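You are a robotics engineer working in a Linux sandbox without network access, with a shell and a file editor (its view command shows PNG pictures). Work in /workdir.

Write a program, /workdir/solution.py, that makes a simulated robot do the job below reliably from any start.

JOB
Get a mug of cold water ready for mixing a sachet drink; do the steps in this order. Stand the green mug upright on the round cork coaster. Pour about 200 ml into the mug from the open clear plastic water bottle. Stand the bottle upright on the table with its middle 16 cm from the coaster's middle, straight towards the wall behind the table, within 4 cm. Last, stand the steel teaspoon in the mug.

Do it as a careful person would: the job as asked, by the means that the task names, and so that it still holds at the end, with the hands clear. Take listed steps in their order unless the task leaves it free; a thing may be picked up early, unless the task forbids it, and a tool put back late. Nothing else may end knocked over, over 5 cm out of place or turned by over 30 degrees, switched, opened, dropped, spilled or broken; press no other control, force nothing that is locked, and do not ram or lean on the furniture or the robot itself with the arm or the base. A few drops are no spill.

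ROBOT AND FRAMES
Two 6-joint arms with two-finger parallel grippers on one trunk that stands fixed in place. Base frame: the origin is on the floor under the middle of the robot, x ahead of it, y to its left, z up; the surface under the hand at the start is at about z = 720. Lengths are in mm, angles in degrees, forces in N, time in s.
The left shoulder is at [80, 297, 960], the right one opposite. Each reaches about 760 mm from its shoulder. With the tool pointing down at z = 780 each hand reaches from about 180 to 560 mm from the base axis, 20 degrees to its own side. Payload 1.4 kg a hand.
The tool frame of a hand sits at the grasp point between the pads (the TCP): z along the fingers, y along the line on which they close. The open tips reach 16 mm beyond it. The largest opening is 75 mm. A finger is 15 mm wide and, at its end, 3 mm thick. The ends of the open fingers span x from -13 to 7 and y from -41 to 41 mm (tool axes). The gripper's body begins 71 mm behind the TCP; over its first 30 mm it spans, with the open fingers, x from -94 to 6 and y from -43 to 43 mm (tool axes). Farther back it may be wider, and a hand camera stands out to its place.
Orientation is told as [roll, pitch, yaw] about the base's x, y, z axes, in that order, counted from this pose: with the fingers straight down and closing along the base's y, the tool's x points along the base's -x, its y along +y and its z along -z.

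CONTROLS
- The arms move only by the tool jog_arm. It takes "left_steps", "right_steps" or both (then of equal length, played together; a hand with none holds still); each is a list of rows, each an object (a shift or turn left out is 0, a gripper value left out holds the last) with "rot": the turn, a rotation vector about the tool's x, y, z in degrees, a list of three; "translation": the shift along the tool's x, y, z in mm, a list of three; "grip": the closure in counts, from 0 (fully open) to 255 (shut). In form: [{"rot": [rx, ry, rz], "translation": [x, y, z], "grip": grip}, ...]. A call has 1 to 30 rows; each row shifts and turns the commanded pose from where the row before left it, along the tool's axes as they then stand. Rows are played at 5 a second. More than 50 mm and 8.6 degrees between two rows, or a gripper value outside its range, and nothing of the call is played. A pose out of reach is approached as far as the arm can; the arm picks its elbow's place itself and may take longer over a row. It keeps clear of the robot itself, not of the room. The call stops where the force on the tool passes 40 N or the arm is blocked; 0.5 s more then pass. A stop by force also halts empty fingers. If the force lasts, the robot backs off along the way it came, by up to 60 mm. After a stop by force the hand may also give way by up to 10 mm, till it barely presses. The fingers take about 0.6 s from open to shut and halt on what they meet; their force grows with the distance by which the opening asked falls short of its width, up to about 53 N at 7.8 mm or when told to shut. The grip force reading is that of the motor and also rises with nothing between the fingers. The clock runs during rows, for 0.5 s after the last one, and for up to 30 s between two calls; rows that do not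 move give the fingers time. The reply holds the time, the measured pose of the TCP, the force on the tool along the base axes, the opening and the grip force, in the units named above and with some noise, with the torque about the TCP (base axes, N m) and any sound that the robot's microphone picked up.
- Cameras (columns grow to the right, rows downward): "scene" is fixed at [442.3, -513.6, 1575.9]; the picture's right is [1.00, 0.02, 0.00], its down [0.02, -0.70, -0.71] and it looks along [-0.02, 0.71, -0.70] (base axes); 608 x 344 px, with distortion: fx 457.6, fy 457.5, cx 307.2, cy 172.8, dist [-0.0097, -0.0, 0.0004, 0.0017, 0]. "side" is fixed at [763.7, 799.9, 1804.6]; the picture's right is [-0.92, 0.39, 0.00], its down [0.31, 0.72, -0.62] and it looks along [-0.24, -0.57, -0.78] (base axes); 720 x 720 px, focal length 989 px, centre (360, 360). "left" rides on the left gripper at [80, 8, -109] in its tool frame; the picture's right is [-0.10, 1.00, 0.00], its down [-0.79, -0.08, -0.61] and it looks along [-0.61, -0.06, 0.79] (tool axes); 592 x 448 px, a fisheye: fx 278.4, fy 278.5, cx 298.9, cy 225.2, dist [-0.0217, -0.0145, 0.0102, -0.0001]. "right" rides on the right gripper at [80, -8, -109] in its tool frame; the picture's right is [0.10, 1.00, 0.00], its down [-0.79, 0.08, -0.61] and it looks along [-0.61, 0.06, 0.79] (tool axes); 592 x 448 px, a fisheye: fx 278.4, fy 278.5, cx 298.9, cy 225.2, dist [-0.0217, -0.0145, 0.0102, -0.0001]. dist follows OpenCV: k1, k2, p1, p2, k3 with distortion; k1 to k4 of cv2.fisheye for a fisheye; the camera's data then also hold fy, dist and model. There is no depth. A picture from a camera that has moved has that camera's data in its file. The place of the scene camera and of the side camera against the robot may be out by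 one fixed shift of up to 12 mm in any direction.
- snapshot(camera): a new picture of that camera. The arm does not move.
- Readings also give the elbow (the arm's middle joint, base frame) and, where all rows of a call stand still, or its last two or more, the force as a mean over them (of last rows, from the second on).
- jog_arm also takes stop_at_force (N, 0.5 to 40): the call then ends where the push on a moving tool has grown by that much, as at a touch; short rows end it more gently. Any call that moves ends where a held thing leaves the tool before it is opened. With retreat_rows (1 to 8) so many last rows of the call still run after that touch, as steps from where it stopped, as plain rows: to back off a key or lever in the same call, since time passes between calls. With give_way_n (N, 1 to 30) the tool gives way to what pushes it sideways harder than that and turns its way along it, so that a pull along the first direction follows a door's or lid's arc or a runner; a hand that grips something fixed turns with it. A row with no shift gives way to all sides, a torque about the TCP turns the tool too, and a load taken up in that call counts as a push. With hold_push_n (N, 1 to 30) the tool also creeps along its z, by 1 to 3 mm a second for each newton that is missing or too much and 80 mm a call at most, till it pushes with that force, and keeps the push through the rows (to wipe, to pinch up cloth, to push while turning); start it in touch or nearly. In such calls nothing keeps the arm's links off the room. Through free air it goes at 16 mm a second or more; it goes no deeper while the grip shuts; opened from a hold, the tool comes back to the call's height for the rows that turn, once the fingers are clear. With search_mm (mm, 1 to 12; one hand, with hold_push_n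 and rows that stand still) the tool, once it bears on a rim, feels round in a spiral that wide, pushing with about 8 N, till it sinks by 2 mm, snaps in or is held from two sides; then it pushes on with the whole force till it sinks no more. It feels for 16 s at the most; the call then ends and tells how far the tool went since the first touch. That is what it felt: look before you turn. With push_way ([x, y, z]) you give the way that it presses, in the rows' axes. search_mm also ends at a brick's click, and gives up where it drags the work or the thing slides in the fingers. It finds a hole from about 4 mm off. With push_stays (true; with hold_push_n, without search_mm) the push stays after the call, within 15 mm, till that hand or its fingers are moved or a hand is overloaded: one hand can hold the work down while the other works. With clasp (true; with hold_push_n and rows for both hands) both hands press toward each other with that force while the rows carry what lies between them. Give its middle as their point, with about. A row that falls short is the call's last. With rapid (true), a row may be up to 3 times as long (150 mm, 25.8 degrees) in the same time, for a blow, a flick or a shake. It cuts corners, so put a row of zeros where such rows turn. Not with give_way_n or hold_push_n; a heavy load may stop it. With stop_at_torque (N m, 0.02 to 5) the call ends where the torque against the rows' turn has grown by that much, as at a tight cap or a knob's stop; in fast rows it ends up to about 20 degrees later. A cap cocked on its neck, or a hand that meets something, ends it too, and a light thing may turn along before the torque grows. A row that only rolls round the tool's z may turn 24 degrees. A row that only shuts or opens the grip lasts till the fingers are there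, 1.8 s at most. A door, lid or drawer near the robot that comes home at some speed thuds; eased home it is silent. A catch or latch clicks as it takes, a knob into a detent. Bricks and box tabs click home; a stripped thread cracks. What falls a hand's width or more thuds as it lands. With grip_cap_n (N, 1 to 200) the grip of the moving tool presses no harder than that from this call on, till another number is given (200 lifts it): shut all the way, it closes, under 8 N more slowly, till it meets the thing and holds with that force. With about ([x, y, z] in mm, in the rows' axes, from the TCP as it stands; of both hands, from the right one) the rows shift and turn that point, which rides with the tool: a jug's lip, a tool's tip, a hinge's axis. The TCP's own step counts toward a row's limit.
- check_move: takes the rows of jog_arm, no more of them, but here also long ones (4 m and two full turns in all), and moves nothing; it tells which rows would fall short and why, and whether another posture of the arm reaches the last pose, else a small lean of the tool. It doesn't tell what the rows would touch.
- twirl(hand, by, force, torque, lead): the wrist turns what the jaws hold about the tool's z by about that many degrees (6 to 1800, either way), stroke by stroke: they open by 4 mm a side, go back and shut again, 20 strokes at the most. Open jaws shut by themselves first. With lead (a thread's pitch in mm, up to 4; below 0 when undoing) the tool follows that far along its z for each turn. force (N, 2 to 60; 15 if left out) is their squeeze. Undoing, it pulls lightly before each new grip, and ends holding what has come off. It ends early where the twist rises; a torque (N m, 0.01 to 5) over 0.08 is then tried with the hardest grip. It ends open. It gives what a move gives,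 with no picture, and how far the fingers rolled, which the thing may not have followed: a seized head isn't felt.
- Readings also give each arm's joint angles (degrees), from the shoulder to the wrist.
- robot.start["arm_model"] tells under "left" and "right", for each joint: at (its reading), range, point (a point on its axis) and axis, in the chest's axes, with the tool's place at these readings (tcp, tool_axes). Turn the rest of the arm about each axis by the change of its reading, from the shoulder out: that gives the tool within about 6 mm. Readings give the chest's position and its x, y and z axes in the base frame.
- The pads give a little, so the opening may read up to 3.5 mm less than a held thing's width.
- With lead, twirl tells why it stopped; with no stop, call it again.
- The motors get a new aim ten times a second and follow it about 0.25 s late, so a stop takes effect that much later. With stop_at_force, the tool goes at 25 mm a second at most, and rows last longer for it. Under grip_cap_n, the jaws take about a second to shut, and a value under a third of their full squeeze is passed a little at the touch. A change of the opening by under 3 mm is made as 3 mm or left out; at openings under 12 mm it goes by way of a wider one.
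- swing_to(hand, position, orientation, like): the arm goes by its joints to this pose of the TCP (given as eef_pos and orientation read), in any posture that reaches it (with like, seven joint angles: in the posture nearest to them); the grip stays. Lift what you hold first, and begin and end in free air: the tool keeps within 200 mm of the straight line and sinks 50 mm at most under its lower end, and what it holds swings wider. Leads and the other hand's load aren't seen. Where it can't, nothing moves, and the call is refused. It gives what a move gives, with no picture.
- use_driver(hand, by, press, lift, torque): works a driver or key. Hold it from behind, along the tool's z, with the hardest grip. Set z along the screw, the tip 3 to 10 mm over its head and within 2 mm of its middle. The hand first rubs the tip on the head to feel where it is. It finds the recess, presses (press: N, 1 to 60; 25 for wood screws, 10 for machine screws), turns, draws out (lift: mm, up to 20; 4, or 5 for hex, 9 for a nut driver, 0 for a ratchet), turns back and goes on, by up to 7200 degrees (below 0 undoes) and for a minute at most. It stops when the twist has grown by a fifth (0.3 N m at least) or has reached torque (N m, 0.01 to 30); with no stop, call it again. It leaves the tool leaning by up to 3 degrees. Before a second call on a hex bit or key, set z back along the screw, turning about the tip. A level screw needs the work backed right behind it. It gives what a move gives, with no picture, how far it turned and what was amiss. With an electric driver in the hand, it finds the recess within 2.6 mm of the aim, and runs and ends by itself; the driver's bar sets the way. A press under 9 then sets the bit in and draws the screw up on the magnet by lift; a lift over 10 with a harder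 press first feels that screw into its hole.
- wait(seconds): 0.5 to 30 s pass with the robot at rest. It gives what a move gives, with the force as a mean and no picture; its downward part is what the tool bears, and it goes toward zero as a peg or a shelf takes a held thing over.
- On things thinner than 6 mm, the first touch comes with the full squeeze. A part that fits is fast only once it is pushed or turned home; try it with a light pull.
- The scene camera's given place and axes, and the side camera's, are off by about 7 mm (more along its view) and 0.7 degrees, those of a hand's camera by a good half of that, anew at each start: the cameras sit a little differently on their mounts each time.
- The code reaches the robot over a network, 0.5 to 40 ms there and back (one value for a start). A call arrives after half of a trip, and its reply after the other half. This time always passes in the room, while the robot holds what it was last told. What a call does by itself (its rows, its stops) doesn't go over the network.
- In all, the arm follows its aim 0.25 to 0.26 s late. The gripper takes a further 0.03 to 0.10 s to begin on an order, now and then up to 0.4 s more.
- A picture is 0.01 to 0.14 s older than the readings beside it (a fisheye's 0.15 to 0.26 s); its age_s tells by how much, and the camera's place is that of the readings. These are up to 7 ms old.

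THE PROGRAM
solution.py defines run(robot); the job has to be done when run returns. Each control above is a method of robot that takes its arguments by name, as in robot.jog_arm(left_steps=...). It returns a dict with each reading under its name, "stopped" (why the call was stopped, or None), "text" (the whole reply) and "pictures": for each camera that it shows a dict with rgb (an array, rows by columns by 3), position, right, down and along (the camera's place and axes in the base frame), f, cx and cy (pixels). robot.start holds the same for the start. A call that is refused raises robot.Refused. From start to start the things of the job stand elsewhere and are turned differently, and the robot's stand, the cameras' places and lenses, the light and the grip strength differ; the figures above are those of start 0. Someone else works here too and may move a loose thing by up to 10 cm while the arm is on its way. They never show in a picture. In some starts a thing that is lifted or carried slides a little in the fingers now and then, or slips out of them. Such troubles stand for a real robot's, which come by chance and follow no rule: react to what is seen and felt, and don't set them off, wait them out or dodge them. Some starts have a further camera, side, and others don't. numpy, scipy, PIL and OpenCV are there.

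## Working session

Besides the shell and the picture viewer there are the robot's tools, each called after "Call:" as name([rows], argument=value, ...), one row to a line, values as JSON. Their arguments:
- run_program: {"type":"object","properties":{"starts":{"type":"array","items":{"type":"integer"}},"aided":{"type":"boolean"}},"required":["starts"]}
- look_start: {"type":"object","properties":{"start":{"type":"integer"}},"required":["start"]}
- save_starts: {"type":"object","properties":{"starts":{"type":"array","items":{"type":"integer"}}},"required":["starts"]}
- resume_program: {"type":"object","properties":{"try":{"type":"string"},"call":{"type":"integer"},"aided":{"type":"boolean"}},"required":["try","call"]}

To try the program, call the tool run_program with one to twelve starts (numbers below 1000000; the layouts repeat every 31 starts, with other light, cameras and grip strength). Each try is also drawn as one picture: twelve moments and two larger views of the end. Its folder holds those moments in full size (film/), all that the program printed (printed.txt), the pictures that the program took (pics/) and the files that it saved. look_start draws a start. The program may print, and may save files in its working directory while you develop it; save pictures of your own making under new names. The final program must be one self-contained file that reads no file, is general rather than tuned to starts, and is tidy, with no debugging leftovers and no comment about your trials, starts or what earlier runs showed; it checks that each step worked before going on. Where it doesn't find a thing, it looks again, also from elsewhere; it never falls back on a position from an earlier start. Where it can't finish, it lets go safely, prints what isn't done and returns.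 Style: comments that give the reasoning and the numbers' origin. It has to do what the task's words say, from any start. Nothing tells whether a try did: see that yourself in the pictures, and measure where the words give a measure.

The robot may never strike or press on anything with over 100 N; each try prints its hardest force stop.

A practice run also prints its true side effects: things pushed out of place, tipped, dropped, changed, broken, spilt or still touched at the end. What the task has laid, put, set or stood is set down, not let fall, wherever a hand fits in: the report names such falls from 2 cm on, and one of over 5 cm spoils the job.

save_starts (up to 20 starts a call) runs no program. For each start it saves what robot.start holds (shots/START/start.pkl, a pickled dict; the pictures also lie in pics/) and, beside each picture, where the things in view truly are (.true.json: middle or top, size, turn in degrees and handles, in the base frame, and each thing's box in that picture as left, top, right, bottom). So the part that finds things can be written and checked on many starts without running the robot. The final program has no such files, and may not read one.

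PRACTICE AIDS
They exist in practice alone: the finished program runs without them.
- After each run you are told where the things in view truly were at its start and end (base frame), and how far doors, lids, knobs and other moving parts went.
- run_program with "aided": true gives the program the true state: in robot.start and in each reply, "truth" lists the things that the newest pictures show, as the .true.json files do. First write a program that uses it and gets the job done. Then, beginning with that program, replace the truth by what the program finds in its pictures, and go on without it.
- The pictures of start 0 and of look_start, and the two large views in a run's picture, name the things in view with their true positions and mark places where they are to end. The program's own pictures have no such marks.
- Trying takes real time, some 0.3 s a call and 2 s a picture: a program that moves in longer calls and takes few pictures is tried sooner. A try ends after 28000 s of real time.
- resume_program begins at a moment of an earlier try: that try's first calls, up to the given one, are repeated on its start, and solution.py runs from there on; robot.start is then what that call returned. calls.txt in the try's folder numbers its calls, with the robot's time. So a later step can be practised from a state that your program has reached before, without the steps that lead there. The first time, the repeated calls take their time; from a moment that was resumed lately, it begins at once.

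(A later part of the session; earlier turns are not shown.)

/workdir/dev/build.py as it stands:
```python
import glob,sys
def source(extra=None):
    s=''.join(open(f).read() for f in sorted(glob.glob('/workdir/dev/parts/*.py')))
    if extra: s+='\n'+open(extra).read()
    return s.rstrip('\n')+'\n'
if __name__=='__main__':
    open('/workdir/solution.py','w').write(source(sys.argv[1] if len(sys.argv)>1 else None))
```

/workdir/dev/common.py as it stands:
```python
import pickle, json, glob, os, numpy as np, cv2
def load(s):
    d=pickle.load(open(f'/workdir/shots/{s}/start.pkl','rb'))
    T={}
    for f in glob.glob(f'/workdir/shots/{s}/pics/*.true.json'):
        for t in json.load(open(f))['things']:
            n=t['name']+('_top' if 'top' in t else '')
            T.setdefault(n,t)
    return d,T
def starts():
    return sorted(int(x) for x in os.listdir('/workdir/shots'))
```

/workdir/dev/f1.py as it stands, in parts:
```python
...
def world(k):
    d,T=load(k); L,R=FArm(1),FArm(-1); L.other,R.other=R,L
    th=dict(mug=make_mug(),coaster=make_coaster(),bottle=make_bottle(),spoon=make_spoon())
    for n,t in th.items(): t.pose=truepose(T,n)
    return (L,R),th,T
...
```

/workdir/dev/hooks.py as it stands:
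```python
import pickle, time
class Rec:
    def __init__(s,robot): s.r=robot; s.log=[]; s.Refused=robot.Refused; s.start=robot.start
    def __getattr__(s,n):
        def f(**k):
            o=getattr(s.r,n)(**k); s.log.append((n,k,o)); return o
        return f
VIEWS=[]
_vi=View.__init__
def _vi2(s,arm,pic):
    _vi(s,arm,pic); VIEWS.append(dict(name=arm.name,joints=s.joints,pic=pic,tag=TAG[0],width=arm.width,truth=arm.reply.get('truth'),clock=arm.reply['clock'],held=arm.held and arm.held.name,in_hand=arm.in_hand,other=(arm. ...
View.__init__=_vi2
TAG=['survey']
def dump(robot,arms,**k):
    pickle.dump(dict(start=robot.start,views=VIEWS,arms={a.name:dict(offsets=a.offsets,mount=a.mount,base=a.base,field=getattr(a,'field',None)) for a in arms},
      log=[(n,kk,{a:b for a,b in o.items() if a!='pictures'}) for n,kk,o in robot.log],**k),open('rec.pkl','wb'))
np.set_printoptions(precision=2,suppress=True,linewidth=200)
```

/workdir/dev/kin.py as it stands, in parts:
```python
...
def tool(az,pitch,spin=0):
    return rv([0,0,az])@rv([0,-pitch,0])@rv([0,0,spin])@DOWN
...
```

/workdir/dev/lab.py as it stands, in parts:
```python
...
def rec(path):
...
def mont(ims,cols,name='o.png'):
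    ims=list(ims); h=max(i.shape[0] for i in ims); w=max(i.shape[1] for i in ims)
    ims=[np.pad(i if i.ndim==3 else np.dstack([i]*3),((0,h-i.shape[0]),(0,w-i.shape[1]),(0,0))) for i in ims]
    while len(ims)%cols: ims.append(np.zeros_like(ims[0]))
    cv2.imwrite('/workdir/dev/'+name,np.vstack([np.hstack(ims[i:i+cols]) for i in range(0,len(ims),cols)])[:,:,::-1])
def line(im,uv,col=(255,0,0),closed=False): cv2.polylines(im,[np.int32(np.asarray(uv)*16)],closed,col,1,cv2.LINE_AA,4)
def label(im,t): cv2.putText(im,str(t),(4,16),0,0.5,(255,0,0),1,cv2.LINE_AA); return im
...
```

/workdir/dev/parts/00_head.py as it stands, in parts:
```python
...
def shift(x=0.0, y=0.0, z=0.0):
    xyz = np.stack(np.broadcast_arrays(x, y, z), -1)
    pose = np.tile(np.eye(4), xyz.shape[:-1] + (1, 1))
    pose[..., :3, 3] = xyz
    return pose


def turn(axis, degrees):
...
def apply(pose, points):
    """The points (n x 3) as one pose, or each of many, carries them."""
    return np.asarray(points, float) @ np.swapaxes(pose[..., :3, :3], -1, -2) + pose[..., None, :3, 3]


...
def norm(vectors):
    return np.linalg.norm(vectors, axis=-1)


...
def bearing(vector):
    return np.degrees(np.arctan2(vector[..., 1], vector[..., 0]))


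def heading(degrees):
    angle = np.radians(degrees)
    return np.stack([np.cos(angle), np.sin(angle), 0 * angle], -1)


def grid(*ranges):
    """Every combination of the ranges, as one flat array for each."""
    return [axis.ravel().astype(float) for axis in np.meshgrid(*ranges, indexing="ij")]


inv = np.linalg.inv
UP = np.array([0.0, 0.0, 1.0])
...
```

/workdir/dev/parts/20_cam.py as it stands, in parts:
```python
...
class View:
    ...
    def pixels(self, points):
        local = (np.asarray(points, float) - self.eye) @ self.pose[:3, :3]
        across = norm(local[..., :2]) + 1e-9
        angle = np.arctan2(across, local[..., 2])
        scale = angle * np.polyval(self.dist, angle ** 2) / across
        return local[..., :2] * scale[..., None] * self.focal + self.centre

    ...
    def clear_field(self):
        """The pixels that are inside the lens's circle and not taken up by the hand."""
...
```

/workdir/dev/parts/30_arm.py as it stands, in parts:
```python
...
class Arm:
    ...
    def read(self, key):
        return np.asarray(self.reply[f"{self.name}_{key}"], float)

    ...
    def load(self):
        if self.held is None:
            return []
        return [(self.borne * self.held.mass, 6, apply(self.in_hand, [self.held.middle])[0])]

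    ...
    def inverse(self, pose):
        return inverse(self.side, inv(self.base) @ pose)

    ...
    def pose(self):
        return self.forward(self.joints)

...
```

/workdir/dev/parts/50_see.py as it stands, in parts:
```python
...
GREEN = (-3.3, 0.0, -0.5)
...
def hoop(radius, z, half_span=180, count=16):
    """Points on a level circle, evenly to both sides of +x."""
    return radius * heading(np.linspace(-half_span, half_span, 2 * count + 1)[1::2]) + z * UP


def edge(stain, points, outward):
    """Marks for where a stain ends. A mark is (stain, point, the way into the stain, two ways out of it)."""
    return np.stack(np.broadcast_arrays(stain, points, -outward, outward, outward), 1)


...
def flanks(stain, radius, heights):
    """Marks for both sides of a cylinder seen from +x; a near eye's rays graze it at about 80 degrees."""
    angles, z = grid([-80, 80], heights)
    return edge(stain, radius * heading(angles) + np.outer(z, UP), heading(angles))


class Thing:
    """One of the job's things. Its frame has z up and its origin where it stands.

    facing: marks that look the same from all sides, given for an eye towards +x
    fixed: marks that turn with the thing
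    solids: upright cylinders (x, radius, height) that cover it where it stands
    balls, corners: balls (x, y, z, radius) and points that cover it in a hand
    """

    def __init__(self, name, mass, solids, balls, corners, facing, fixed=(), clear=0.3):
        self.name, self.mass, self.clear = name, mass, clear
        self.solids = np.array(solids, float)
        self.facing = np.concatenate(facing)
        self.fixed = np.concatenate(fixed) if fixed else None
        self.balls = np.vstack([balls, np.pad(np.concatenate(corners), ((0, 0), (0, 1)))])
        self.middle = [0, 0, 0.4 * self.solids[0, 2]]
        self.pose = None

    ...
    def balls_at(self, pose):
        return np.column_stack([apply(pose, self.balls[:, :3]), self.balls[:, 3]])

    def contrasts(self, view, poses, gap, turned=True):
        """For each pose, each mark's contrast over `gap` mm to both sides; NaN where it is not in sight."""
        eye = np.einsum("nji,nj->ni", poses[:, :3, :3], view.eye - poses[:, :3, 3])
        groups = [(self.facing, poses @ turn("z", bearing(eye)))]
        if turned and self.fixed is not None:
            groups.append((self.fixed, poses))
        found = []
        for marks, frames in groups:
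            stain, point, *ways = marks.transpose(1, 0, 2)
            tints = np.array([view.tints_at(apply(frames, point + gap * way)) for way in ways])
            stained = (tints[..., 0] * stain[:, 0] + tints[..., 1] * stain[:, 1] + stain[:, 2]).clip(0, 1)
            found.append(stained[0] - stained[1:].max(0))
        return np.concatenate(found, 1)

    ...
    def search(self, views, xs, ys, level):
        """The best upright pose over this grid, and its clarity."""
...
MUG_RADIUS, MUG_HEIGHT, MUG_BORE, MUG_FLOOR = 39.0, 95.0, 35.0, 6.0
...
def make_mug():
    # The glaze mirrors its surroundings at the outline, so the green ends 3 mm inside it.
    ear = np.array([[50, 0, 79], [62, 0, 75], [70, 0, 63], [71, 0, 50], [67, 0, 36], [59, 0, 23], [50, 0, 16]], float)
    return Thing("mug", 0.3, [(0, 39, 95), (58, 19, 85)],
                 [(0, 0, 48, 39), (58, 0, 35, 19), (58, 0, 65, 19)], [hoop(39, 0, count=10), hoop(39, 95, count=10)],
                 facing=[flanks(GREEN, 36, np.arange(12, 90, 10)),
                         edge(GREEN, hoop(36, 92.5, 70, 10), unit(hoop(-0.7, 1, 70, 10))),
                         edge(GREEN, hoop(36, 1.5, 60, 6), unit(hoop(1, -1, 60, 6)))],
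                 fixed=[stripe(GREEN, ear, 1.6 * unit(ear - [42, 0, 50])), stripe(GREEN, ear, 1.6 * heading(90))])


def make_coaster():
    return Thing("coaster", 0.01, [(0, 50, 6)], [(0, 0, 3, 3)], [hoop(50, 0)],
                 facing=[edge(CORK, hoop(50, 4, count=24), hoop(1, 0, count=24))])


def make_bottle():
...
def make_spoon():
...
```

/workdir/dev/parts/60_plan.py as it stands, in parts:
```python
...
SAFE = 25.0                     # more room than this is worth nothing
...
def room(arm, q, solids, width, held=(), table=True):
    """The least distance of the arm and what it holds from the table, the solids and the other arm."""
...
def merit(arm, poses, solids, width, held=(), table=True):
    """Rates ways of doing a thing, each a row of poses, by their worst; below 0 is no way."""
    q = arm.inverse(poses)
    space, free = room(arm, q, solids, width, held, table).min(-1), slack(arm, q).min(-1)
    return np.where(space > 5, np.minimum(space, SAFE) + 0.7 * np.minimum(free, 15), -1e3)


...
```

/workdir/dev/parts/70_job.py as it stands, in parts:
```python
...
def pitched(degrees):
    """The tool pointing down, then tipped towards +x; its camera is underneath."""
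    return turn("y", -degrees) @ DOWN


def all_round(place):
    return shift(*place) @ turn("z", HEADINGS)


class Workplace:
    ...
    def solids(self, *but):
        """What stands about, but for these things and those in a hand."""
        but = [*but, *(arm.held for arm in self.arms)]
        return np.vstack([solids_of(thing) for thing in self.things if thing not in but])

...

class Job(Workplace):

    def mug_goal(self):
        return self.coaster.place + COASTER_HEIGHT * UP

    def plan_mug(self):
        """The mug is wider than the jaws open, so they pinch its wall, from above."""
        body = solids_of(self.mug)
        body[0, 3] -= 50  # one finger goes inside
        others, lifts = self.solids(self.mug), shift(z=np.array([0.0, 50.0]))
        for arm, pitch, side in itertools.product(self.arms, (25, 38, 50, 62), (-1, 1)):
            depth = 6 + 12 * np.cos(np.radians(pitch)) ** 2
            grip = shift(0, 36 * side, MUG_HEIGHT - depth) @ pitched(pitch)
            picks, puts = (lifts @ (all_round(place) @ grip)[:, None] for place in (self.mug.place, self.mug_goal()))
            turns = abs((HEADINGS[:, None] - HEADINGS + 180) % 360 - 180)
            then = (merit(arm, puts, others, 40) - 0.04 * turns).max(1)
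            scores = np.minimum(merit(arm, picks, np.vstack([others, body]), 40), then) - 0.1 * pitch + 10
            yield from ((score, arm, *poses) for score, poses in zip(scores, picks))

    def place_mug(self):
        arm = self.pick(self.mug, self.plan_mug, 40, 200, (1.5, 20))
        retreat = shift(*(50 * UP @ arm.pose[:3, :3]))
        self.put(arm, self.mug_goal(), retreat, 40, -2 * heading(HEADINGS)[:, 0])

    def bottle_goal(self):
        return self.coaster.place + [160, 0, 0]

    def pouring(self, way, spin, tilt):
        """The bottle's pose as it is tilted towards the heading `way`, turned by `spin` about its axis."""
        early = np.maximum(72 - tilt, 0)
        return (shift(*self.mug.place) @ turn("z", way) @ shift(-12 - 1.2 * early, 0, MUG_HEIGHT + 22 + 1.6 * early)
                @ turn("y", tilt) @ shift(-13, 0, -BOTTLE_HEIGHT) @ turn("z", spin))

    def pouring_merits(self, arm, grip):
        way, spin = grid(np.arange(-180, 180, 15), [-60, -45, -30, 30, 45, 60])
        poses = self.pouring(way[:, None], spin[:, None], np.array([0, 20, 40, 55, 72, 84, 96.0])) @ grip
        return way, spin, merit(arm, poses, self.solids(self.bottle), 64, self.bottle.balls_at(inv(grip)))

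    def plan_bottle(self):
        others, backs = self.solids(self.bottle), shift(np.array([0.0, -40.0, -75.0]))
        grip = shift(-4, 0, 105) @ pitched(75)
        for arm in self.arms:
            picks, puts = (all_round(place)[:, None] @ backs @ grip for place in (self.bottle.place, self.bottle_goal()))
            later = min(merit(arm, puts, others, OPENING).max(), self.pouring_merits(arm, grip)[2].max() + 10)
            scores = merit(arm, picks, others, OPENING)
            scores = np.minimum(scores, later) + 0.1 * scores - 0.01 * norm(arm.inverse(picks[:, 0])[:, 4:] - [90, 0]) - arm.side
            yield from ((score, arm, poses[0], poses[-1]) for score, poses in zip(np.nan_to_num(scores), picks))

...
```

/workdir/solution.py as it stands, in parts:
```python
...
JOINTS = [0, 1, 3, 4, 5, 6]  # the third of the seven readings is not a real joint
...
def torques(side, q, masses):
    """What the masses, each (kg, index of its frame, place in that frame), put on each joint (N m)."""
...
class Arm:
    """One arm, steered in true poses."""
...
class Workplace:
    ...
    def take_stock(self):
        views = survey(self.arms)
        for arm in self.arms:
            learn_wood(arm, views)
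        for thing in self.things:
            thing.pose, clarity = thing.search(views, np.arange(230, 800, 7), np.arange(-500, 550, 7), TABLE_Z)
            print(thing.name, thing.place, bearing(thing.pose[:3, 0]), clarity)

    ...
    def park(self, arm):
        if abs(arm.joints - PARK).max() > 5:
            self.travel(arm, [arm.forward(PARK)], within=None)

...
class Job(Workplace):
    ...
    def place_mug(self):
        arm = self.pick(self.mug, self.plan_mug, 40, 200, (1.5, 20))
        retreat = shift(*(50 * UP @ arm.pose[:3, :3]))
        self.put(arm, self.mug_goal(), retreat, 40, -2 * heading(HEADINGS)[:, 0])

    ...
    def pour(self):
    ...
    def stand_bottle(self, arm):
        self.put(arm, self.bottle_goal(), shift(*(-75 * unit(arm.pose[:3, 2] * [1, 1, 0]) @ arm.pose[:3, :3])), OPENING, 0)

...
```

Call:
run_program(starts=[1], aided=true)

```text
start 1: the program crashed; ended at 169 s after 117 calls; force stops 0; side effects: none; picture: runs/009_start1/film.png
truly, at the start (base frame, mm): mug middle [544.0, 112.0, 767.0], turned -131.0 degrees; coaster top [386.0, 32.0, 726.0], turned -90.0 degrees; water bottle middle [377.0, -98.0, 826.0], turned -169.0 degrees; pale worktable top top [628.0, -290.0, 720.0], turned -90.0 degrees; teaspoon middle [434.0, 298.0, 727.0], turned -13.0 degrees; lid middle [550.0, -200.0, 726.0], turned -90.0 degrees; coaster middle [386.0, 32.0, 723.0], turned -90.0 degrees; kettle base middle [730.0, -430.0, 732.0], turned -90.0 degrees; drink sachet middle [604.0, -599.0, 725.0], turned 82.0 degrees; tear strip middle [645.0, -605.0, 725.0], turned 82.0 degrees; kettle lid middle [830.0, -248.0, 926.0], turned to -0.0 degrees (shut 0.0, open 78.0); kettle switch middle [830.0, -354.0,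 937.0], turned to 0.0 degrees (shut 0.0, open 14.0); electric kettle middle [830.0, -283.0, 829.0], turned -90.0 degrees
truly, at the end (base frame, mm): mug middle [371.0, 18.0, 773.0], turned -139.0 degrees; coaster top [386.0, 32.0, 726.0], turned -90.0 degrees; water bottle middle [377.0, -98.0, 826.0], turned -169.0 degrees; pale worktable top top [628.0, -290.0, 720.0], turned -90.0 degrees; teaspoon middle [434.0, 298.0, 727.0], turned -13.0 degrees; coaster middle [386.0, 32.0, 723.0], turned -90.0 degrees; lid middle [550.0, -200.0, 726.0], turned -90.0 degrees; cup middle [751.0, 189.0, 755.0], turned 115.0 degrees; saucer middle [757.0, 177.0, 729.0], turned -90.0 degrees; drink sachet middle [747.0, 304.0, 725.0], turned -87.0 degrees
truly, parts that move: kettle lid turns from 0 (shut) to 78 (open) degrees: -0 at the start, -0 to -0 on the way, -0 at the end; kettle switch turns from 0 (shut) to 14 (open) degrees: 0 at the start, 0 to 0 on the way, 0 at the end
calibrated on 2973 matches, 0.31 px left over
mug [550.24 126.92 720.  ] -129.49999999999997 0.5393062487435425
coaster [380.5  32.  720. ] 0.0 0.4554418857060474
bottle [373.  -97.5 720. ] 0.0 0.27629664133032117
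spoon [472.19 286.9  720.  ] -13.499999999999986 0.5603236002226671
mug left 39.3 [  4.42  70.1   46.29  55.34  28.34 -80.67]
spot mug [1.  0.5 0. ] 0.0 0.71
at grasp [ 2.17 -0.23  2.14] [12.3  1.6 -1.1]
closed 11.9 54.0 [ 1.85 -3.23  1.56]
hold mug [ 2.87 -0.   -8.87] [-0.  -1.5 -0. ] 0.6 11.9
lifted [552.34 129.76 740.64] [ 0.13 -2.12  1.14 -1.1  -2.11  1.34]
hold mug [ 2.88 -0.   -8.14] [-0.  -3.9 -0. ] 0.61 10.8
above [381.57  31.31 748.07] [ 0.24 -0.95 -0.74 -0.44 -1.68  0.21] [ 0.1  1.  -2.3]
hold mug [ 3.95  0.   -9.49] [-0.  -4.8 -0. ] 0.58 10.8
near [380.45  32.65 732.69] [-0.01 -1.02 -0.72 -0.35 -1.97  0.93] [-0.2  0.  -2.4]
down 4 [378.64  32.   731.48] [-6.9  1.2 -0.1]
down 0 [381.17  31.43 730.23] [-3.7 -0.8  0.1]
down -3 [380.35  31.39 729.91] [-2.6  1.1  1.7]
down -6 [380.18  30.41 729.84] [-1.1  1.2  1.1]
open [384.77  26.97 731.61] [-0.8  0.1  0.9]
spot mug [-24.65 -30.19   0.  ] 143.0 0.39
Traceback (most recent call last):
  File "solution.py", line 1023, in run
    arm=job.pour()
  File "solution.py", line 965, in pour
    arm = self.pick(self.bottle, self.plan_bottle, OPENING, 25, (50, 70))
  File "solution.py", line 846, in pick
    raise Trouble(f"no way to take hold of the {thing.name}")
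<run_path>.Trouble: no way to take hold of the bottle
```

```bash
cd /workdir/dev; cat > v10.py <<'EOF'
from lab import *
TH=dict(mug=make_mug(),coaster=make_coaster(),bottle=make_bottle(),spoon=make_spoon())
def draw(im,v,th,pose,col=(255,0,0)):
    e=apply(inv(pose),[v.eye])[0]
    P=apply(pose@turn('z',bearing(e)),th.facing[:,1])
    if th.fixed is not None: P=np.vstack([P,apply(pose,th.fixed[:,1])])
    for u in v.pixels(P): cv2.circle(im,tuple(np.int32(u*16)),20,col,-1,cv2.LINE_AA,4)
def show(v,i=''):
    im=v.rgb.copy(); im=np.uint8((im*(190/np.percentile(im,97))).clip(0,255))
    for c in cv2.findContours(v.clear_field().astype(np.uint8),cv2.RETR_LIST,cv2.CHAIN_APPROX_NONE)[0]: line(im,c[:,0],(0,255,255))
    if v.extra.get('held'): draw(im,v,TH[v.extra['held']],v.tool@v.extra['in_hand'])
    o=v.extra.get('other')
    if o and o[0]: draw(im,v,TH[o[0]],o[1],(255,0,255))
    return label(im[::-1,::-1].copy(),f'{i} {v.tag} {v.arm.name} {v.clock:.0f}')
if __name__=='__main__':
    D,arms,V=rec(sys.argv[1]); idx=eval(sys.argv[2]) if len(sys.argv)>2 else range(22,len(V))
    mont([show(V[i],i) for i in idx if i<len(V)],3)
EOF
python v10.py 009_start1
```

```text
(no output)
```

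View /workdir/dev/o.png

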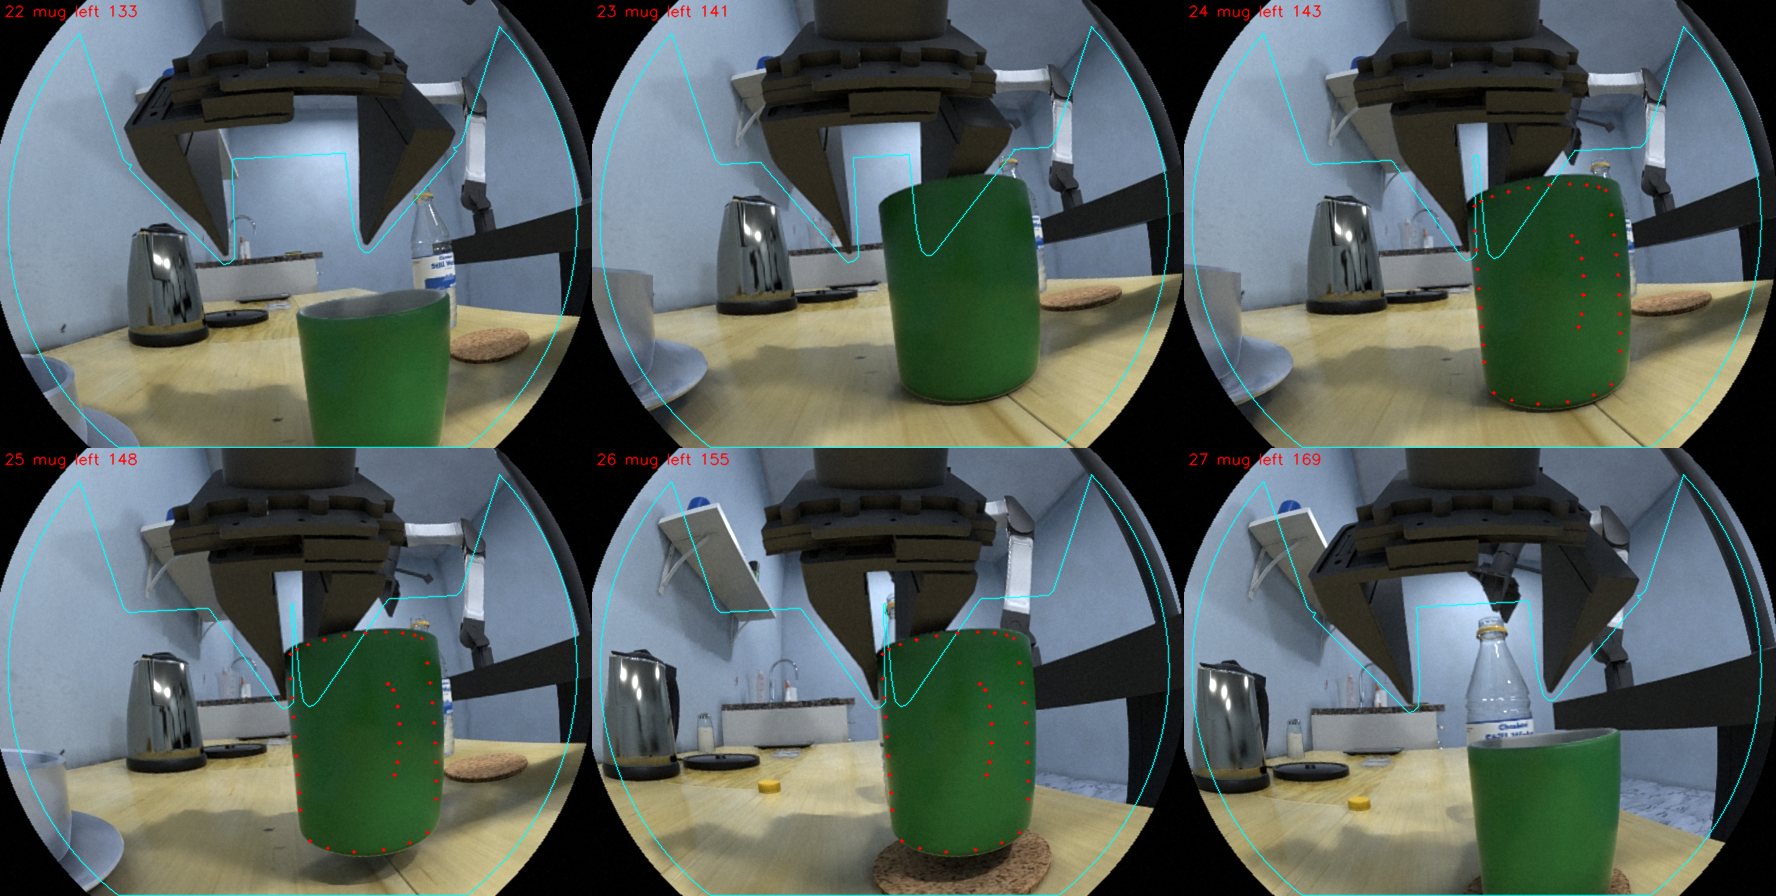

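```bash
cd /workdir/dev; cat > v11.py <<'EOF'
from lab import *
D,arms,V=rec('009_start1')
mug=make_mug(); p0=shift(550.5,127,720)@turn('z',-130)
# per view: best radius and lateral shift of the flanks
for i,v in enumerate(V[:24]):
    e=bearing(v.eye-p0[:3,3]); best=(-1,)
    for r in np.arange(33,42,.25):
        mug.facing=flanks(GREEN,r,np.arange(25,85,5))
        ys=np.arange(-4,4,.25); P=shift(*p0[:3,3])@turn('z',e)@shift(0,ys)
        c=np.nan_to_num(mug.contrasts(v,P,max(1.,norm(v.eye-p0[:3,3])/250),False)).mean(1)
        best=max(best,(c.max(),r,ys[c.argmax()]))
    mug.facing=edge(GREEN,hoop(37.5,95,60,12),UP); zs=np.arange(-8,5,.25)
    c=np.nan_to_num(mug.contrasts(v,shift(z=zs)@p0,1.5,False)).mean(1)
    mug.facing=edge(GREEN,hoop(37.5,0,40,12),-UP)
    c2=np.nan_to_num(mug.contrasts(v,shift(z=-zs)@p0,1.5,False)).mean(1)
    if best[0]>.3: print(i,round(norm(v.eye-p0[:3,3]-50*UP)),round(v.eye[2]-720),np.round(best,2),'rim',zs[c.argmax()],c.max().round(2),'foot',-zs[c2.argmax()],c2.max().round(2))
EOF
python v11.py
```

```text
0 606 381 [ 0.88 36.25  0.5 ] rim -2.5 0.65 foot 2.0 0.82
1 648 480 [ 0.83 36.5   2.25] rim -2.0 0.53 foot 3.75 0.65
2 560 338 [ 0.87 36.    1.  ] rim -3.25 0.66 foot 1.25 0.89
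3 538 497 [ 0.38 34.75 -0.25] rim -1.25 0.35 foot 8.0 0.35
7 470 355 [ 0.72 36.    0.  ] rim -1.5 0.57 foot 4.5 0.66
8 369 332 [ 0.32 38.    1.  ] rim -1.5 0.15 foot 8.0 0.0
9 530 397 [ 0.79 36.25  0.5 ] rim -1.75 0.6 foot 3.25 0.74
10 598 421 [ 0.82 36.5   0.  ] rim -2.25 0.61 foot 2.5 0.8
11 779 387 [ 0.99 34.75 -2.5 ] rim -3.0 0.5 foot 3.25 0.37
12 823 478 [ 0.88 33.5  -2.75] rim -3.5 0.36 foot 5.5 0.37
13 773 338 [ 0.84 35.25 -1.25] rim -5.5 0.52 foot 0.5 0.64
14 705 491 [ 0.7  34.    1.75] rim 0.25 0.35 foot 7.25 0.5
15 412 338 [ 0.66 35.25  0.5 ] rim 0.25 0.49 foot 5.5 0.37
16 545 353 [ 0.69 34.5   1.  ] rim -1.25 0.47 foot 4.25 0.58
17 652 559 [ 0.6  34.25  0.  ] rim -2.25 0.28 foot 8.0 0.2
18 466 361 [ 0.61 35.75  0.  ] rim -0.75 0.49 foot 6.0 0.61
20 670 411 [ 0.85 35.   -1.  ] rim -2.75 0.48 foot 3.25 0.13
22 160 117 [ 0.77 38.   -0.25] rim 0.25 0.99 foot 8.0 0.0
23 146 61 [ 0.59 38.75  0.25] rim -0.25 0.46 foot 2.0 1.0
```

```bash
cd /workdir/dev; python - <<'EOF'
p='parts/50_see.py'; s=open(p).read()
s=s.replace("fixed=(), clear=0.3):","fixed=(), clear=0.3, bleed=0.0):")
s=s.replace("self.name, self.mass, self.clear = name, mass, clear","self.name, self.mass, self.clear, self.bleed = name, mass, clear, bleed")
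s=s.replace("""            tints = np.array(""","""            point = point + ways[0] * self.bleed * norm(eye).mean() / view.focal[0]
            tints = np.array(""")
s=s.replace("    # The glaze mirrors its surroundings at the outline, so the green ends 3 mm inside it.\n","")
s=s.replace("flanks(GREEN, 36,","flanks(GREEN, 39.3,").replace("hoop(36, 92.5, 70, 10)","hoop(38, 95.3, 70, 10)").replace("hoop(36, 1.5, 60, 6)","hoop(38, 1.5, 60, 6)")
s=s.replace("1.6 * heading(90))])","1.6 * heading(90))],\n                 bleed=1.5)")
s=s.replace("""    balls, corners: balls""","""    clear: the clarity from which it counts as seen
    bleed: the pixels by which a bright background eats into its stain
    balls, corners: balls""")
open(p,'w').write(s)
p='parts/70_job.py'; s=open(p).read()
s=s.replace("body[0, 3] -= 50","body[0, 3] -= 60")
s=s.replace("""            depth = 6 + 12 * np.cos(np.radians(pitch)) ** 2
            grip = shift(0, 36 * side, MUG_HEIGHT - depth) @ pitched(pitch)
""","""            grip = shift(ahead, 35 * side, MUG_HEIGHT - depth) @ pitched(pitch)
""")
s=s.replace("""        for arm, pitch, side in itertools.product(self.arms, (25, 38, 50, 62), (-1, 1)):
""","""        for arm, (pitch, depth, ahead), side in itertools.product(self.arms, RIM_GRIPS, (-1, 1)):
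""")
s=s.replace("""class Job(Workplace):
""","""# The more the hand is pitched, the longer the chord that a finger cuts in the mug, so the
# less deep it goes. (pitch, the TCP's depth under the rim, its lead that centres the chord)
RIM_GRIPS = [(25, 15, -2), (38, 12, 0), (50, 9, 2), (62, 6, 4)]


class Job(Workplace):
""")
s=s.replace("others, 40)","others, 48)").replace("body]), 40)","body]), 48)").replace("self.plan_mug, 40,","self.plan_mug, 48,").replace("retreat, 40,","retreat, 48,")
open(p,'w').write(s)
p='parts/60_plan.py'; s=open(p).read()
s=s.replace("    return np.where(space > 5, np.minimum(space, SAFE) + 0.7 * np.minimum(free, 15), -1e3)","""    twist = norm(q[..., 4:] - [90, 0]).max(-1)  # a straight wrist is the best calibrated
    return np.where(space > 5, 10 + np.minimum(space, SAFE) + 0.7 * np.minimum(free, 15) - 0.04 * twist, -1e3)""")
open(p,'w').write(s)
p='parts/70_job.py'; s=open(p).read()
s=s.replace(" - 0.01 * norm(arm.inverse(picks[:, 0])[:, 4:] - [90, 0])","").replace("zip(np.nan_to_num(scores), picks)","zip(scores, picks)")
open(p,'w').write(s)
EOF
python - <<'EOF'
import sys; sys.path.insert(0,'/workdir/dev')
from lab import *
D,arms,V=rec('009_start1'); mug=make_mug(); st=np.arange(-130,131,5)
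for i,c in ((22,(550,127,720)),(23,(550,127,720)),(27,(380,32,726))):
    p,cl=mug.search([V[i]],c[0]+st,c[1]+st,c[2]); print(p[:3,3],cl)
EOF
python build.py x4.py
```

```text
[549.5 122.  720. ] 0.6753478065133095
[549.85 125.98 720.  ] 0.6255098551148321
[378.25  26.05 726.  ] 0.6316360004991293
```

Call:
run_program(starts=[1], aided=true)

```text
start 1: the program crashed; ended at 168 s after 110 calls; force stops 0; side effects: none; picture: runs/010_start1/film.png
truly, at the start (base frame, mm): mug middle [544.0, 112.0, 767.0], turned -131.0 degrees; coaster top [386.0, 32.0, 726.0], turned -90.0 degrees; water bottle middle [377.0, -98.0, 826.0], turned -169.0 degrees; pale worktable top top [628.0, -290.0, 720.0], turned -90.0 degrees; teaspoon middle [434.0, 298.0, 727.0], turned -13.0 degrees; lid middle [550.0, -200.0, 726.0], turned -90.0 degrees; coaster middle [386.0, 32.0, 723.0], turned -90.0 degrees; kettle base middle [730.0, -430.0, 732.0], turned -90.0 degrees; drink sachet middle [604.0, -599.0, 725.0], turned 82.0 degrees; tear strip middle [645.0, -605.0, 725.0], turned 82.0 degrees; kettle lid middle [830.0, -248.0, 926.0], turned to -0.0 degrees (shut 0.0, open 78.0); kettle switch middle [830.0, -354.0, 937.0], turned to 0.0 degrees (shut 0.0, open 14.0); electric kettle middle [830.0, -283.0, 829.0], turned -90.0 degrees
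truly, at the end (base frame, mm): mug middle [374.0, 17.0, 773.0], turned -139.0 degrees; coaster top [386.0, 32.0, 726.0], turned -90.0 degrees; water bottle middle [377.0, -98.0, 826.0], turned -169.0 degrees; pale worktable top top [628.0, -290.0, 720.0], turned -90.0 degrees; teaspoon middle [434.0, 298.0, 727.0], turned -13.0 degrees; coaster middle [386.0, 32.0, 723.0], turned -90.0 degrees; lid middle [550.0, -200.0, 726.0], turned -90.0 degrees; cup middle [751.0, 189.0, 755.0], turned 115.0 degrees; saucer middle [757.0, 177.0, 729.0], turned -90.0 degrees; drink sachet middle [747.0, 304.0, 725.0], turned -87.0 degrees
truly, parts that move: kettle lid turns from 0 (shut) to 78 (open) degrees: -0 at the start, -0 to -0 on the way, -0 at the end; kettle switch turns from 0 (shut) to 14 (open) degrees: 0 at the start, 0 to 0 on the way, 0 at the end
calibrated on 3161 matches, 0.33 px left over
mug [551.58 127.84 720.  ] -129.49999999999997 0.5086906409773615
coaster [381.   32.5 720. ] 0.0 0.4519972037676245
bottle [373.5 -97.  720. ] 0.0 0.2876950269460089
spoon [473.55 287.66 720.  ] -13.499999999999982 0.5123488795012237
mug left 52.49632206230776 [14.5  50.09 76.05 29.12 86.63 -7.26]
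spot mug [-50.6   19.36   0.  ] -134.5 0.38
mug left 52.49632206230776 [13.7  39.14 96.   20.17 86.3  -7.99]
spot mug [0.01 0.75 0.  ] -133.0 0.7
at grasp [-0.    0.01  0.92] [0.7 0.  1.1]
closed 5.9 54.1 [-0.13  2.14  0.92]
hold mug [-4.28  0.   -4.53] [ 0.  -4.2  0. ] 0.77 5.9
lifted [499.3  150.71 740.53] [-0.03 -1.45 -0.19 -1.2  -0.24  0.28]
hold mug [-4.37 -0.   -3.04] [ 0.  -3.9  0. ] 0.77 5.9
above [381.04  33.5  747.45] [-0.04 -0.95 -0.32 -1.49 -0.72  0.03] [-1.1  1.6 -0.8]
hold mug [-4.41 -0.   -2.54] [ 0.  -4.2  0. ] 0.75 5.9
near [381.36  32.1  733.22] [-0.06 -0.82 -0.42 -1.71 -0.93 -0.03] [ 3.  -1.5 -2.3]
down 4 [380.9   32.13 729.56] [-1.5  1.1 -0.6]
down 0 [380.47  31.69 727.17] [-0.8  1.8  0.8]
down -3 [381.74  32.39 727.3 ] [ 0.7 -0.7  3.5]
down -6 [381.95  31.71 727.45] [-0.4  1.4  3.4]
open [389.79  23.17 728.64] [-1.5  1.3  1.8]
spot mug [ 2.79 -5.74  0.  ] -138.00000000000003 0.72
Traceback (most recent call last):
  File "solution.py", line 1031, in run
    arm=job.pour()
  File "solution.py", line 973, in pour
    arm = self.pick(self.bottle, self.plan_bottle, OPENING, 25, (50, 70))
  File "solution.py", line 850, in pick
    raise Trouble(f"no way to take hold of the {thing.name}")
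<run_path>.Trouble: no way to take hold of the bottle
```

```bash
cd /workdir/dev; cat >> hooks.py <<'EOF'
CALLS=[]
_ac=Arm.call
def _ac2(s,rows,**k):
    o=_ac(s,rows,**k)
    CALLS.append(dict(name=s.name,aim=inverse(s.side,s.aim),read=s.read('joint angles')[JOINTS],motion=s.motion.copy(),tau=torques(s.side,s.joints,s.load),trim=s.trim.copy(),n=len(rows),tag=TAG[0],held=s.held and s.held.name,pose=s.pose,in_hand=s.in_hand,force=s.read('contact_force'),stopped=o,clock=s.reply['clock'],width=s.width))
    if o: print('STOPPED',o)
    return o
Arm.call=_ac2
EOF
sed -i "s/views=VIEWS,/views=VIEWS,calls=CALLS,/" hooks.py
cat > mk.sh <<'EOF'
#!/bin/bash
cd /workdir/dev; cat hooks.py $1 > /tmp/extra.py; python build.py /tmp/extra.py; python -c "import ast;ast.parse(open('/workdir/solution.py').read())"
EOF
chmod +x mk.sh
cat > r1.py <<'EOF'
def run(robot):
    robot=Rec(robot); job=Job(robot)
    try:
        job.take_stock(); TAG[0]='mug'
        job.place_mug(); TAG[0]='bottle'
        for arm in job.arms: job.park(arm)
        arm=job.pour()
        job.stand_bottle(arm)
        job.park(arm)
    finally: dump(robot,job.arms,things={t.name:t.pose for t in job.things})
EOF
./mk.sh r1.py
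```

```text
(no output)
```

Call:
run_program(starts=[3], aided=true)

```text
start 3: the program crashed; ended at 168 s after 110 calls; force stops 0; side effects: none; picture: runs/011_start3/film.png
truly, at the start (base frame, mm): mug middle [651.0, -27.0, 767.0], turned -110.0 degrees; coaster top [470.0, 67.0, 726.0], turned -90.0 degrees; water bottle middle [489.0, -123.0, 826.0], turned 77.0 degrees; pale worktable top top [627.0, -290.0, 720.0], turned -90.0 degrees; teaspoon middle [559.0, 275.0, 727.0], turned -40.0 degrees; coaster middle [470.0, 67.0, 723.0], turned -90.0 degrees
truly, at the end (base frame, mm): mug middle [473.0, 45.0, 773.0], turned -107.0 degrees; coaster top [471.0, 67.0, 726.0], turned -90.0 degrees; water bottle middle [489.0, -123.0, 826.0], turned 77.0 degrees; pale worktable top top [627.0, -290.0, 720.0], turned -90.0 degrees; teaspoon middle [559.0, 275.0, 727.0], turned -40.0 degrees
truly, parts that move: kettle switch turns from 0 (shut) to 14 (open) degrees: 0 at the start, 0 to 0 on the way, 0 at the end; kettle lid turns from 0 (shut) to 78 (open) degrees: -0 at the start, -0 to -0 on the way, -0 at the end
calibrated on 3247 matches, 0.45 px left over
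mug [657.   -11.59 720.  ] -108.5 0.5301178648627992
coaster [467.5  64.  720. ] 0.0 0.4479956238510761
bottle [ 489.5 -126.   720. ] 0.0 0.27101460137813205
spoon [590.74 242.78 720.  ] -40.00000000000002 0.4846288685838437
mug left 50.388513372751234 [24.01 71.07 45.84 13.36 91.24  0.87]
spot mug [ 2.69 -1.31  0.  ] -111.50000000000001 0.82
at grasp [ 0.19  0.83 -0.3 ] [ 1.9 -1.   1.8]
closed 7.7 52.9 [ 0.53 -0.34  0.95]
hold mug [-3.9  -0.    3.51] [-0.  -1.8 -0. ] 0.63 7.7
lifted [658.79 -12.14 742.11] [ 0.01 -2.14 -0.1  -3.5  -0.09  0.42]
hold mug [-3.97 -0.    4.5 ] [ 0.  -1.2 -0. ] 0.62 7.7
above [468.36  65.25 748.08] [-0.   -1.21 -0.44 -3.15 -0.24  0.44] [-3.   0.5 -1.9]
hold mug [-3.97 -0.    4.5 ] [-0.  -1.2 -0. ] 0.63 7.7
near [467.36  63.52 733.63] [-0.04 -1.11 -0.92 -2.54 -0.69  0.48] [-0.9  0.6 -4.3]
down 4 [465.87  64.37 730.45] [-3.3  1.5 -1.3]
down 0 [466.52  63.74 727.72] [-1.8  0.   0.3]
down -3 [468.28  62.79 728.37] [-0.1 -0.9 -0.1]
down -6 [471.56  61.46 728.28] [-1.9  1.   1.8]
open [483.81  54.63 737.51] [-3.7  2.6  1.2]
spot mug [13.11 -7.73  0.  ] -108.5 0.77
Traceback (most recent call last):
  File "solution.py", line 1040, in run
    arm=job.pour()
  File "solution.py", line 973, in pour
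    arm = self.pick(self.bottle, self.plan_bottle, OPENING, 25, (50, 70))
  File "solution.py", line 850, in pick
    raise Trouble(f"no way to take hold of the {thing.name}")
<run_path>.Trouble: no way to take hold of the bottle
```

```bash
cd /workdir/dev; cat > f2.py <<'EOF'
from f1 import *
def job(k):
    arms,th,T=world(k); J=Job.__new__(Job); J.arms=arms; J.things=tuple(th.values()); J.mug,J.coaster,J.bottle,J.spoon=J.things; return J
if __name__=='__main__':
    J=job(3); J.mug.pose=J.coaster.pose@shift(z=6)@turn('z',-108)
    others, backs = J.solids(J.bottle), shift(np.array([0.0, -40.0, -75.0]))
    grip = shift(-4, 0, 105) @ pitched(75)
    for arm in J.arms:
        picks, puts = (all_round(place)[:, None] @ backs @ grip for place in (J.bottle.place, J.bottle_goal()))
        print(merit(arm,picks,others,75).max(),merit(arm,puts,others,75).max(),J.pouring_merits(arm,grip)[2].max())
        way, spin = grid(np.arange(-180, 180, 15), [-60, -45, -30, 30, 45, 60])
        poses = J.pouring(way[:, None], spin[:, None], np.array([0, 20, 40, 55, 72, 84, 96.0])) @ grip
        r=room(arm,arm.inverse(poses),others,64,J.bottle.balls_at(inv(grip))); print(r[np.argsort(-r.min(1))[:3]])
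    D=pickle.load(open('/workdir/runs/011_start3/rec.pkl','rb'))
    for c in D['calls']:
        if c['tag']=='mug': print(c['n'],c['aim']-c['read'],c['motion'],c['tau'],c['force'])
EOF
python f2.py
```

```text
43.69776098410082 43.65535419390195 -1000.0
[[25.2   0.12 -0.1   1.41  9.7  16.59 20.39]
 [25.2   0.12 -0.1  13.84  9.7  16.59 20.39]
 [14.27  0.12 -0.1  13.84  5.81 16.59 20.39]]
43.32984276951434 44.3294851461636 -1000.0
[[21.28  0.12 -0.1  13.84  9.7  16.59 20.39]
 [ 8.03  0.12 -0.1  11.64 -0.01 13.24 20.39]
 [ 9.21  0.12 -0.1  13.26  9.7  16.59 20.39]]
2 [-0.01  0.04 -0.39  0.29  0.08 -0.41] [ 1.  1. -1.  1.  1. -1.] [0. 0. 0. 0. 0. 0.] [-3.  -0.5 -4.8]
24 [ 0.11  0.89 -0.06  0.04  0.01  0.17] [ 0.97  1.    1.   -1.   -1.    0.98] [0. 0. 0. 0. 0. 0.] [10.3 -3.5  0.3]
1 [ 0.1   0.83 -0.43  0.27  0.08  0.22] [ 0.97  1.    1.   -1.   -1.    0.98] [0. 0. 0. 0. 0. 0.] [-8.8  3.9 -0.6]
1 [ 0.18  0.56 -0.19  0.21  0.19  0.23] [ 0.97  1.    1.   -1.   -1.    0.98] [0. 0. 0. 0. 0. 0.] [-12.7   6.    1. ]
1 [ 0.14  0.38 -0.03  0.03  0.29  0.14] [ 0.97  1.    1.   -1.   -1.    0.98] [0. 0. 0. 0. 0. 0.] [-13.3   6.3  -0.5]
1 [ 0.12  0.2   0.6  -0.28  0.2   0.19] [ 0.97  1.    1.   -1.   -1.    0.98] [0. 0. 0. 0. 0. 0.] [ 9.  -3.4  0.6]
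1 [ 0.12  0.2   0.6  -0.38  0.2   0.19] [ 0.97  1.    1.   -1.   -1.    0.98] [0. 0. 0. 0. 0. 0.] [-1.   0.4  0.2]
6 [ 0.09  0.78  0.54 -0.61  0.2   0.08] [ 0.82  1.    1.   -1.   -1.    0.96] [0. 0. 0. 0. 0. 0.] [ 7.1 -2.2  0.3]
1 [ 0.16  0.91 -0.12 -0.09  0.16  0.02] [ 0.82  1.    1.   -1.   -1.    0.96] [0. 0. 0. 0. 0. 0.] [ 1.9 -1.   1.8]
1 [0.16 0.61 0.18 0.01 0.56 0.02] [ 0.82  1.    1.   -1.   -1.    0.96] [0. 0. 0. 0. 0. 0.] [-4.6  1.5  1.4]
4 [ 0.11 -2.15 -0.13 -1.54  0.23  0.11] [ 0.85 -1.   -1.    1.   -0.98  0.98] [ 0.    1.88  1.14  0.41  0.07 -0.07] [-5.4  2.9 -4.1]
1 [ 0.12 -2.96 -0.13 -2.54  0.03  0.31] [ 0.85 -1.   -1.    1.   -0.98  0.98] [ 0.    1.88  1.14  0.41  0.06 -0.07] [ 4.  -1.4 -4.2]
1 [ 0.12 -2.89 -0.55 -2.9  -0.1   0.45] [ 0.85 -1.   -1.    1.   -0.98  0.98] [ 0.    1.89  1.16  0.43  0.06 -0.07] [ 0.1 -0.7 -4. ]
1 [ 0.13 -2.92 -0.71 -3.18 -0.24  0.59] [ 0.85 -1.   -1.    1.   -0.98  0.98] [ 0.    1.9   1.17  0.44  0.06 -0.07] [-10.9   4.5  -4.2]
1 [ 0.13 -2.61 -0.51 -3.26 -0.38  0.73] [ 0.85 -1.   -1.    1.   -0.98  0.98] [ 0.    1.91  1.18  0.45  0.06 -0.08] [ 5.9 -3.7 -3.7]
1 [ 0.04 -2.52 -0.43 -3.23 -0.51  0.87] [ 0.85 -1.   -1.    1.   -0.98  0.98] [ 0.    1.92  1.18  0.45  0.06 -0.08] [-4.8  2.5 -3.6]
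14 [ 0.13 -0.26 -0.13 -3.27 -0.54  0.18] [ 0.96  1.    1.   -1.   -1.   -1.  ] [ 0.    1.32  0.99  0.46  0.07 -0.08] [ 1.5 -0.2 -0.7]
1 [ 0.21 -0.53 -0.47 -2.71 -0.68  0.19] [ 0.96  1.    1.   -1.   -1.   -1.  ] [ 0.    1.31  0.97  0.45  0.07 -0.08] [-3.   0.5 -1.9]
3 [ 0.12 -0.28 -0.22 -3.41 -0.69  0.22] [ 1.   1.   1.  -1.  -1.  -0.9] [ 0.    1.31  0.94  0.45  0.07 -0.08] [ 0.1 -0.3 -0.4]
1 [ 0.11 -0.51 -0.38 -2.99 -0.84  0.23] [ 1.   1.   1.  -1.  -1.  -0.9] [ 0.    1.31  0.93  0.45  0.07 -0.08] [-1.2  1.3 -0.8]
1 [ 0.09 -0.6  -0.54 -2.69 -0.99  0.24] [ 1.   1.   1.  -1.  -1.  -0.9] [ 0.    1.31  0.93  0.45  0.07 -0.08] [-3.2  1.8 -0.1]
1 [-0.02 -0.58 -0.7  -2.4  -1.04  0.26] [ 1.   1.   1.  -1.  -1.  -0.9] [ 0.    1.31  0.93  0.45  0.07 -0.08] [-0.9  0.6 -4.3]
2 [-0.12 -0.29 -0.79 -3.24 -1.04  0.29] [ 0.19  1.    0.48 -1.   -1.   -0.77] [ 0.    1.31  0.93  0.44  0.07 -0.08] [-3.3  1.5 -1.3]
2 [-0.18 -0.19 -0.51 -3.38 -0.84  0.44] [-0.5   1.    0.77 -1.   -1.   -0.62] [ 0.    1.31  0.92  0.44  0.07 -0.08] [-1.8  0.   0.3]
2 [-0.2   0.25 -0.31 -3.51 -0.6   0.59] [-0.99  1.    1.   -1.   -0.48  0.23] [ 0.    1.31  0.92  0.45  0.08 -0.08] [-0.1 -0.9 -0.1]
3 [-0.11  0.39 -0.22 -3.03 -0.14  0.62] [-1.    1.    1.   -1.    0.81  0.65] [ 0.    1.32  0.93  0.46  0.08 -0.08] [-1.9  1.   1.8]
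1 [-0.11  0.39 -0.22 -0.33 -0.04  0.32] [-1.    1.    1.   -1.    0.81  0.65] [0. 0. 0. 0. 0. 0.] [-3.7  2.6  1.2]
5 [-0.02 -0.74 -0.22  0.18  0.33 -0.12] [-0.7 -1.  -1.   1.   1.  -1. ] [0. 0. 0. 0. 0. 0.] [ 0.6 -0.3 -3. ]
1 [ 0.08 -0.64 -0.22  0.18  0.23 -0.02] [-0.7 -1.  -1.   1.   1.  -1. ] [0. 0. 0. 0. 0. 0.] [ 0.7 -0.1 -3.4]
```

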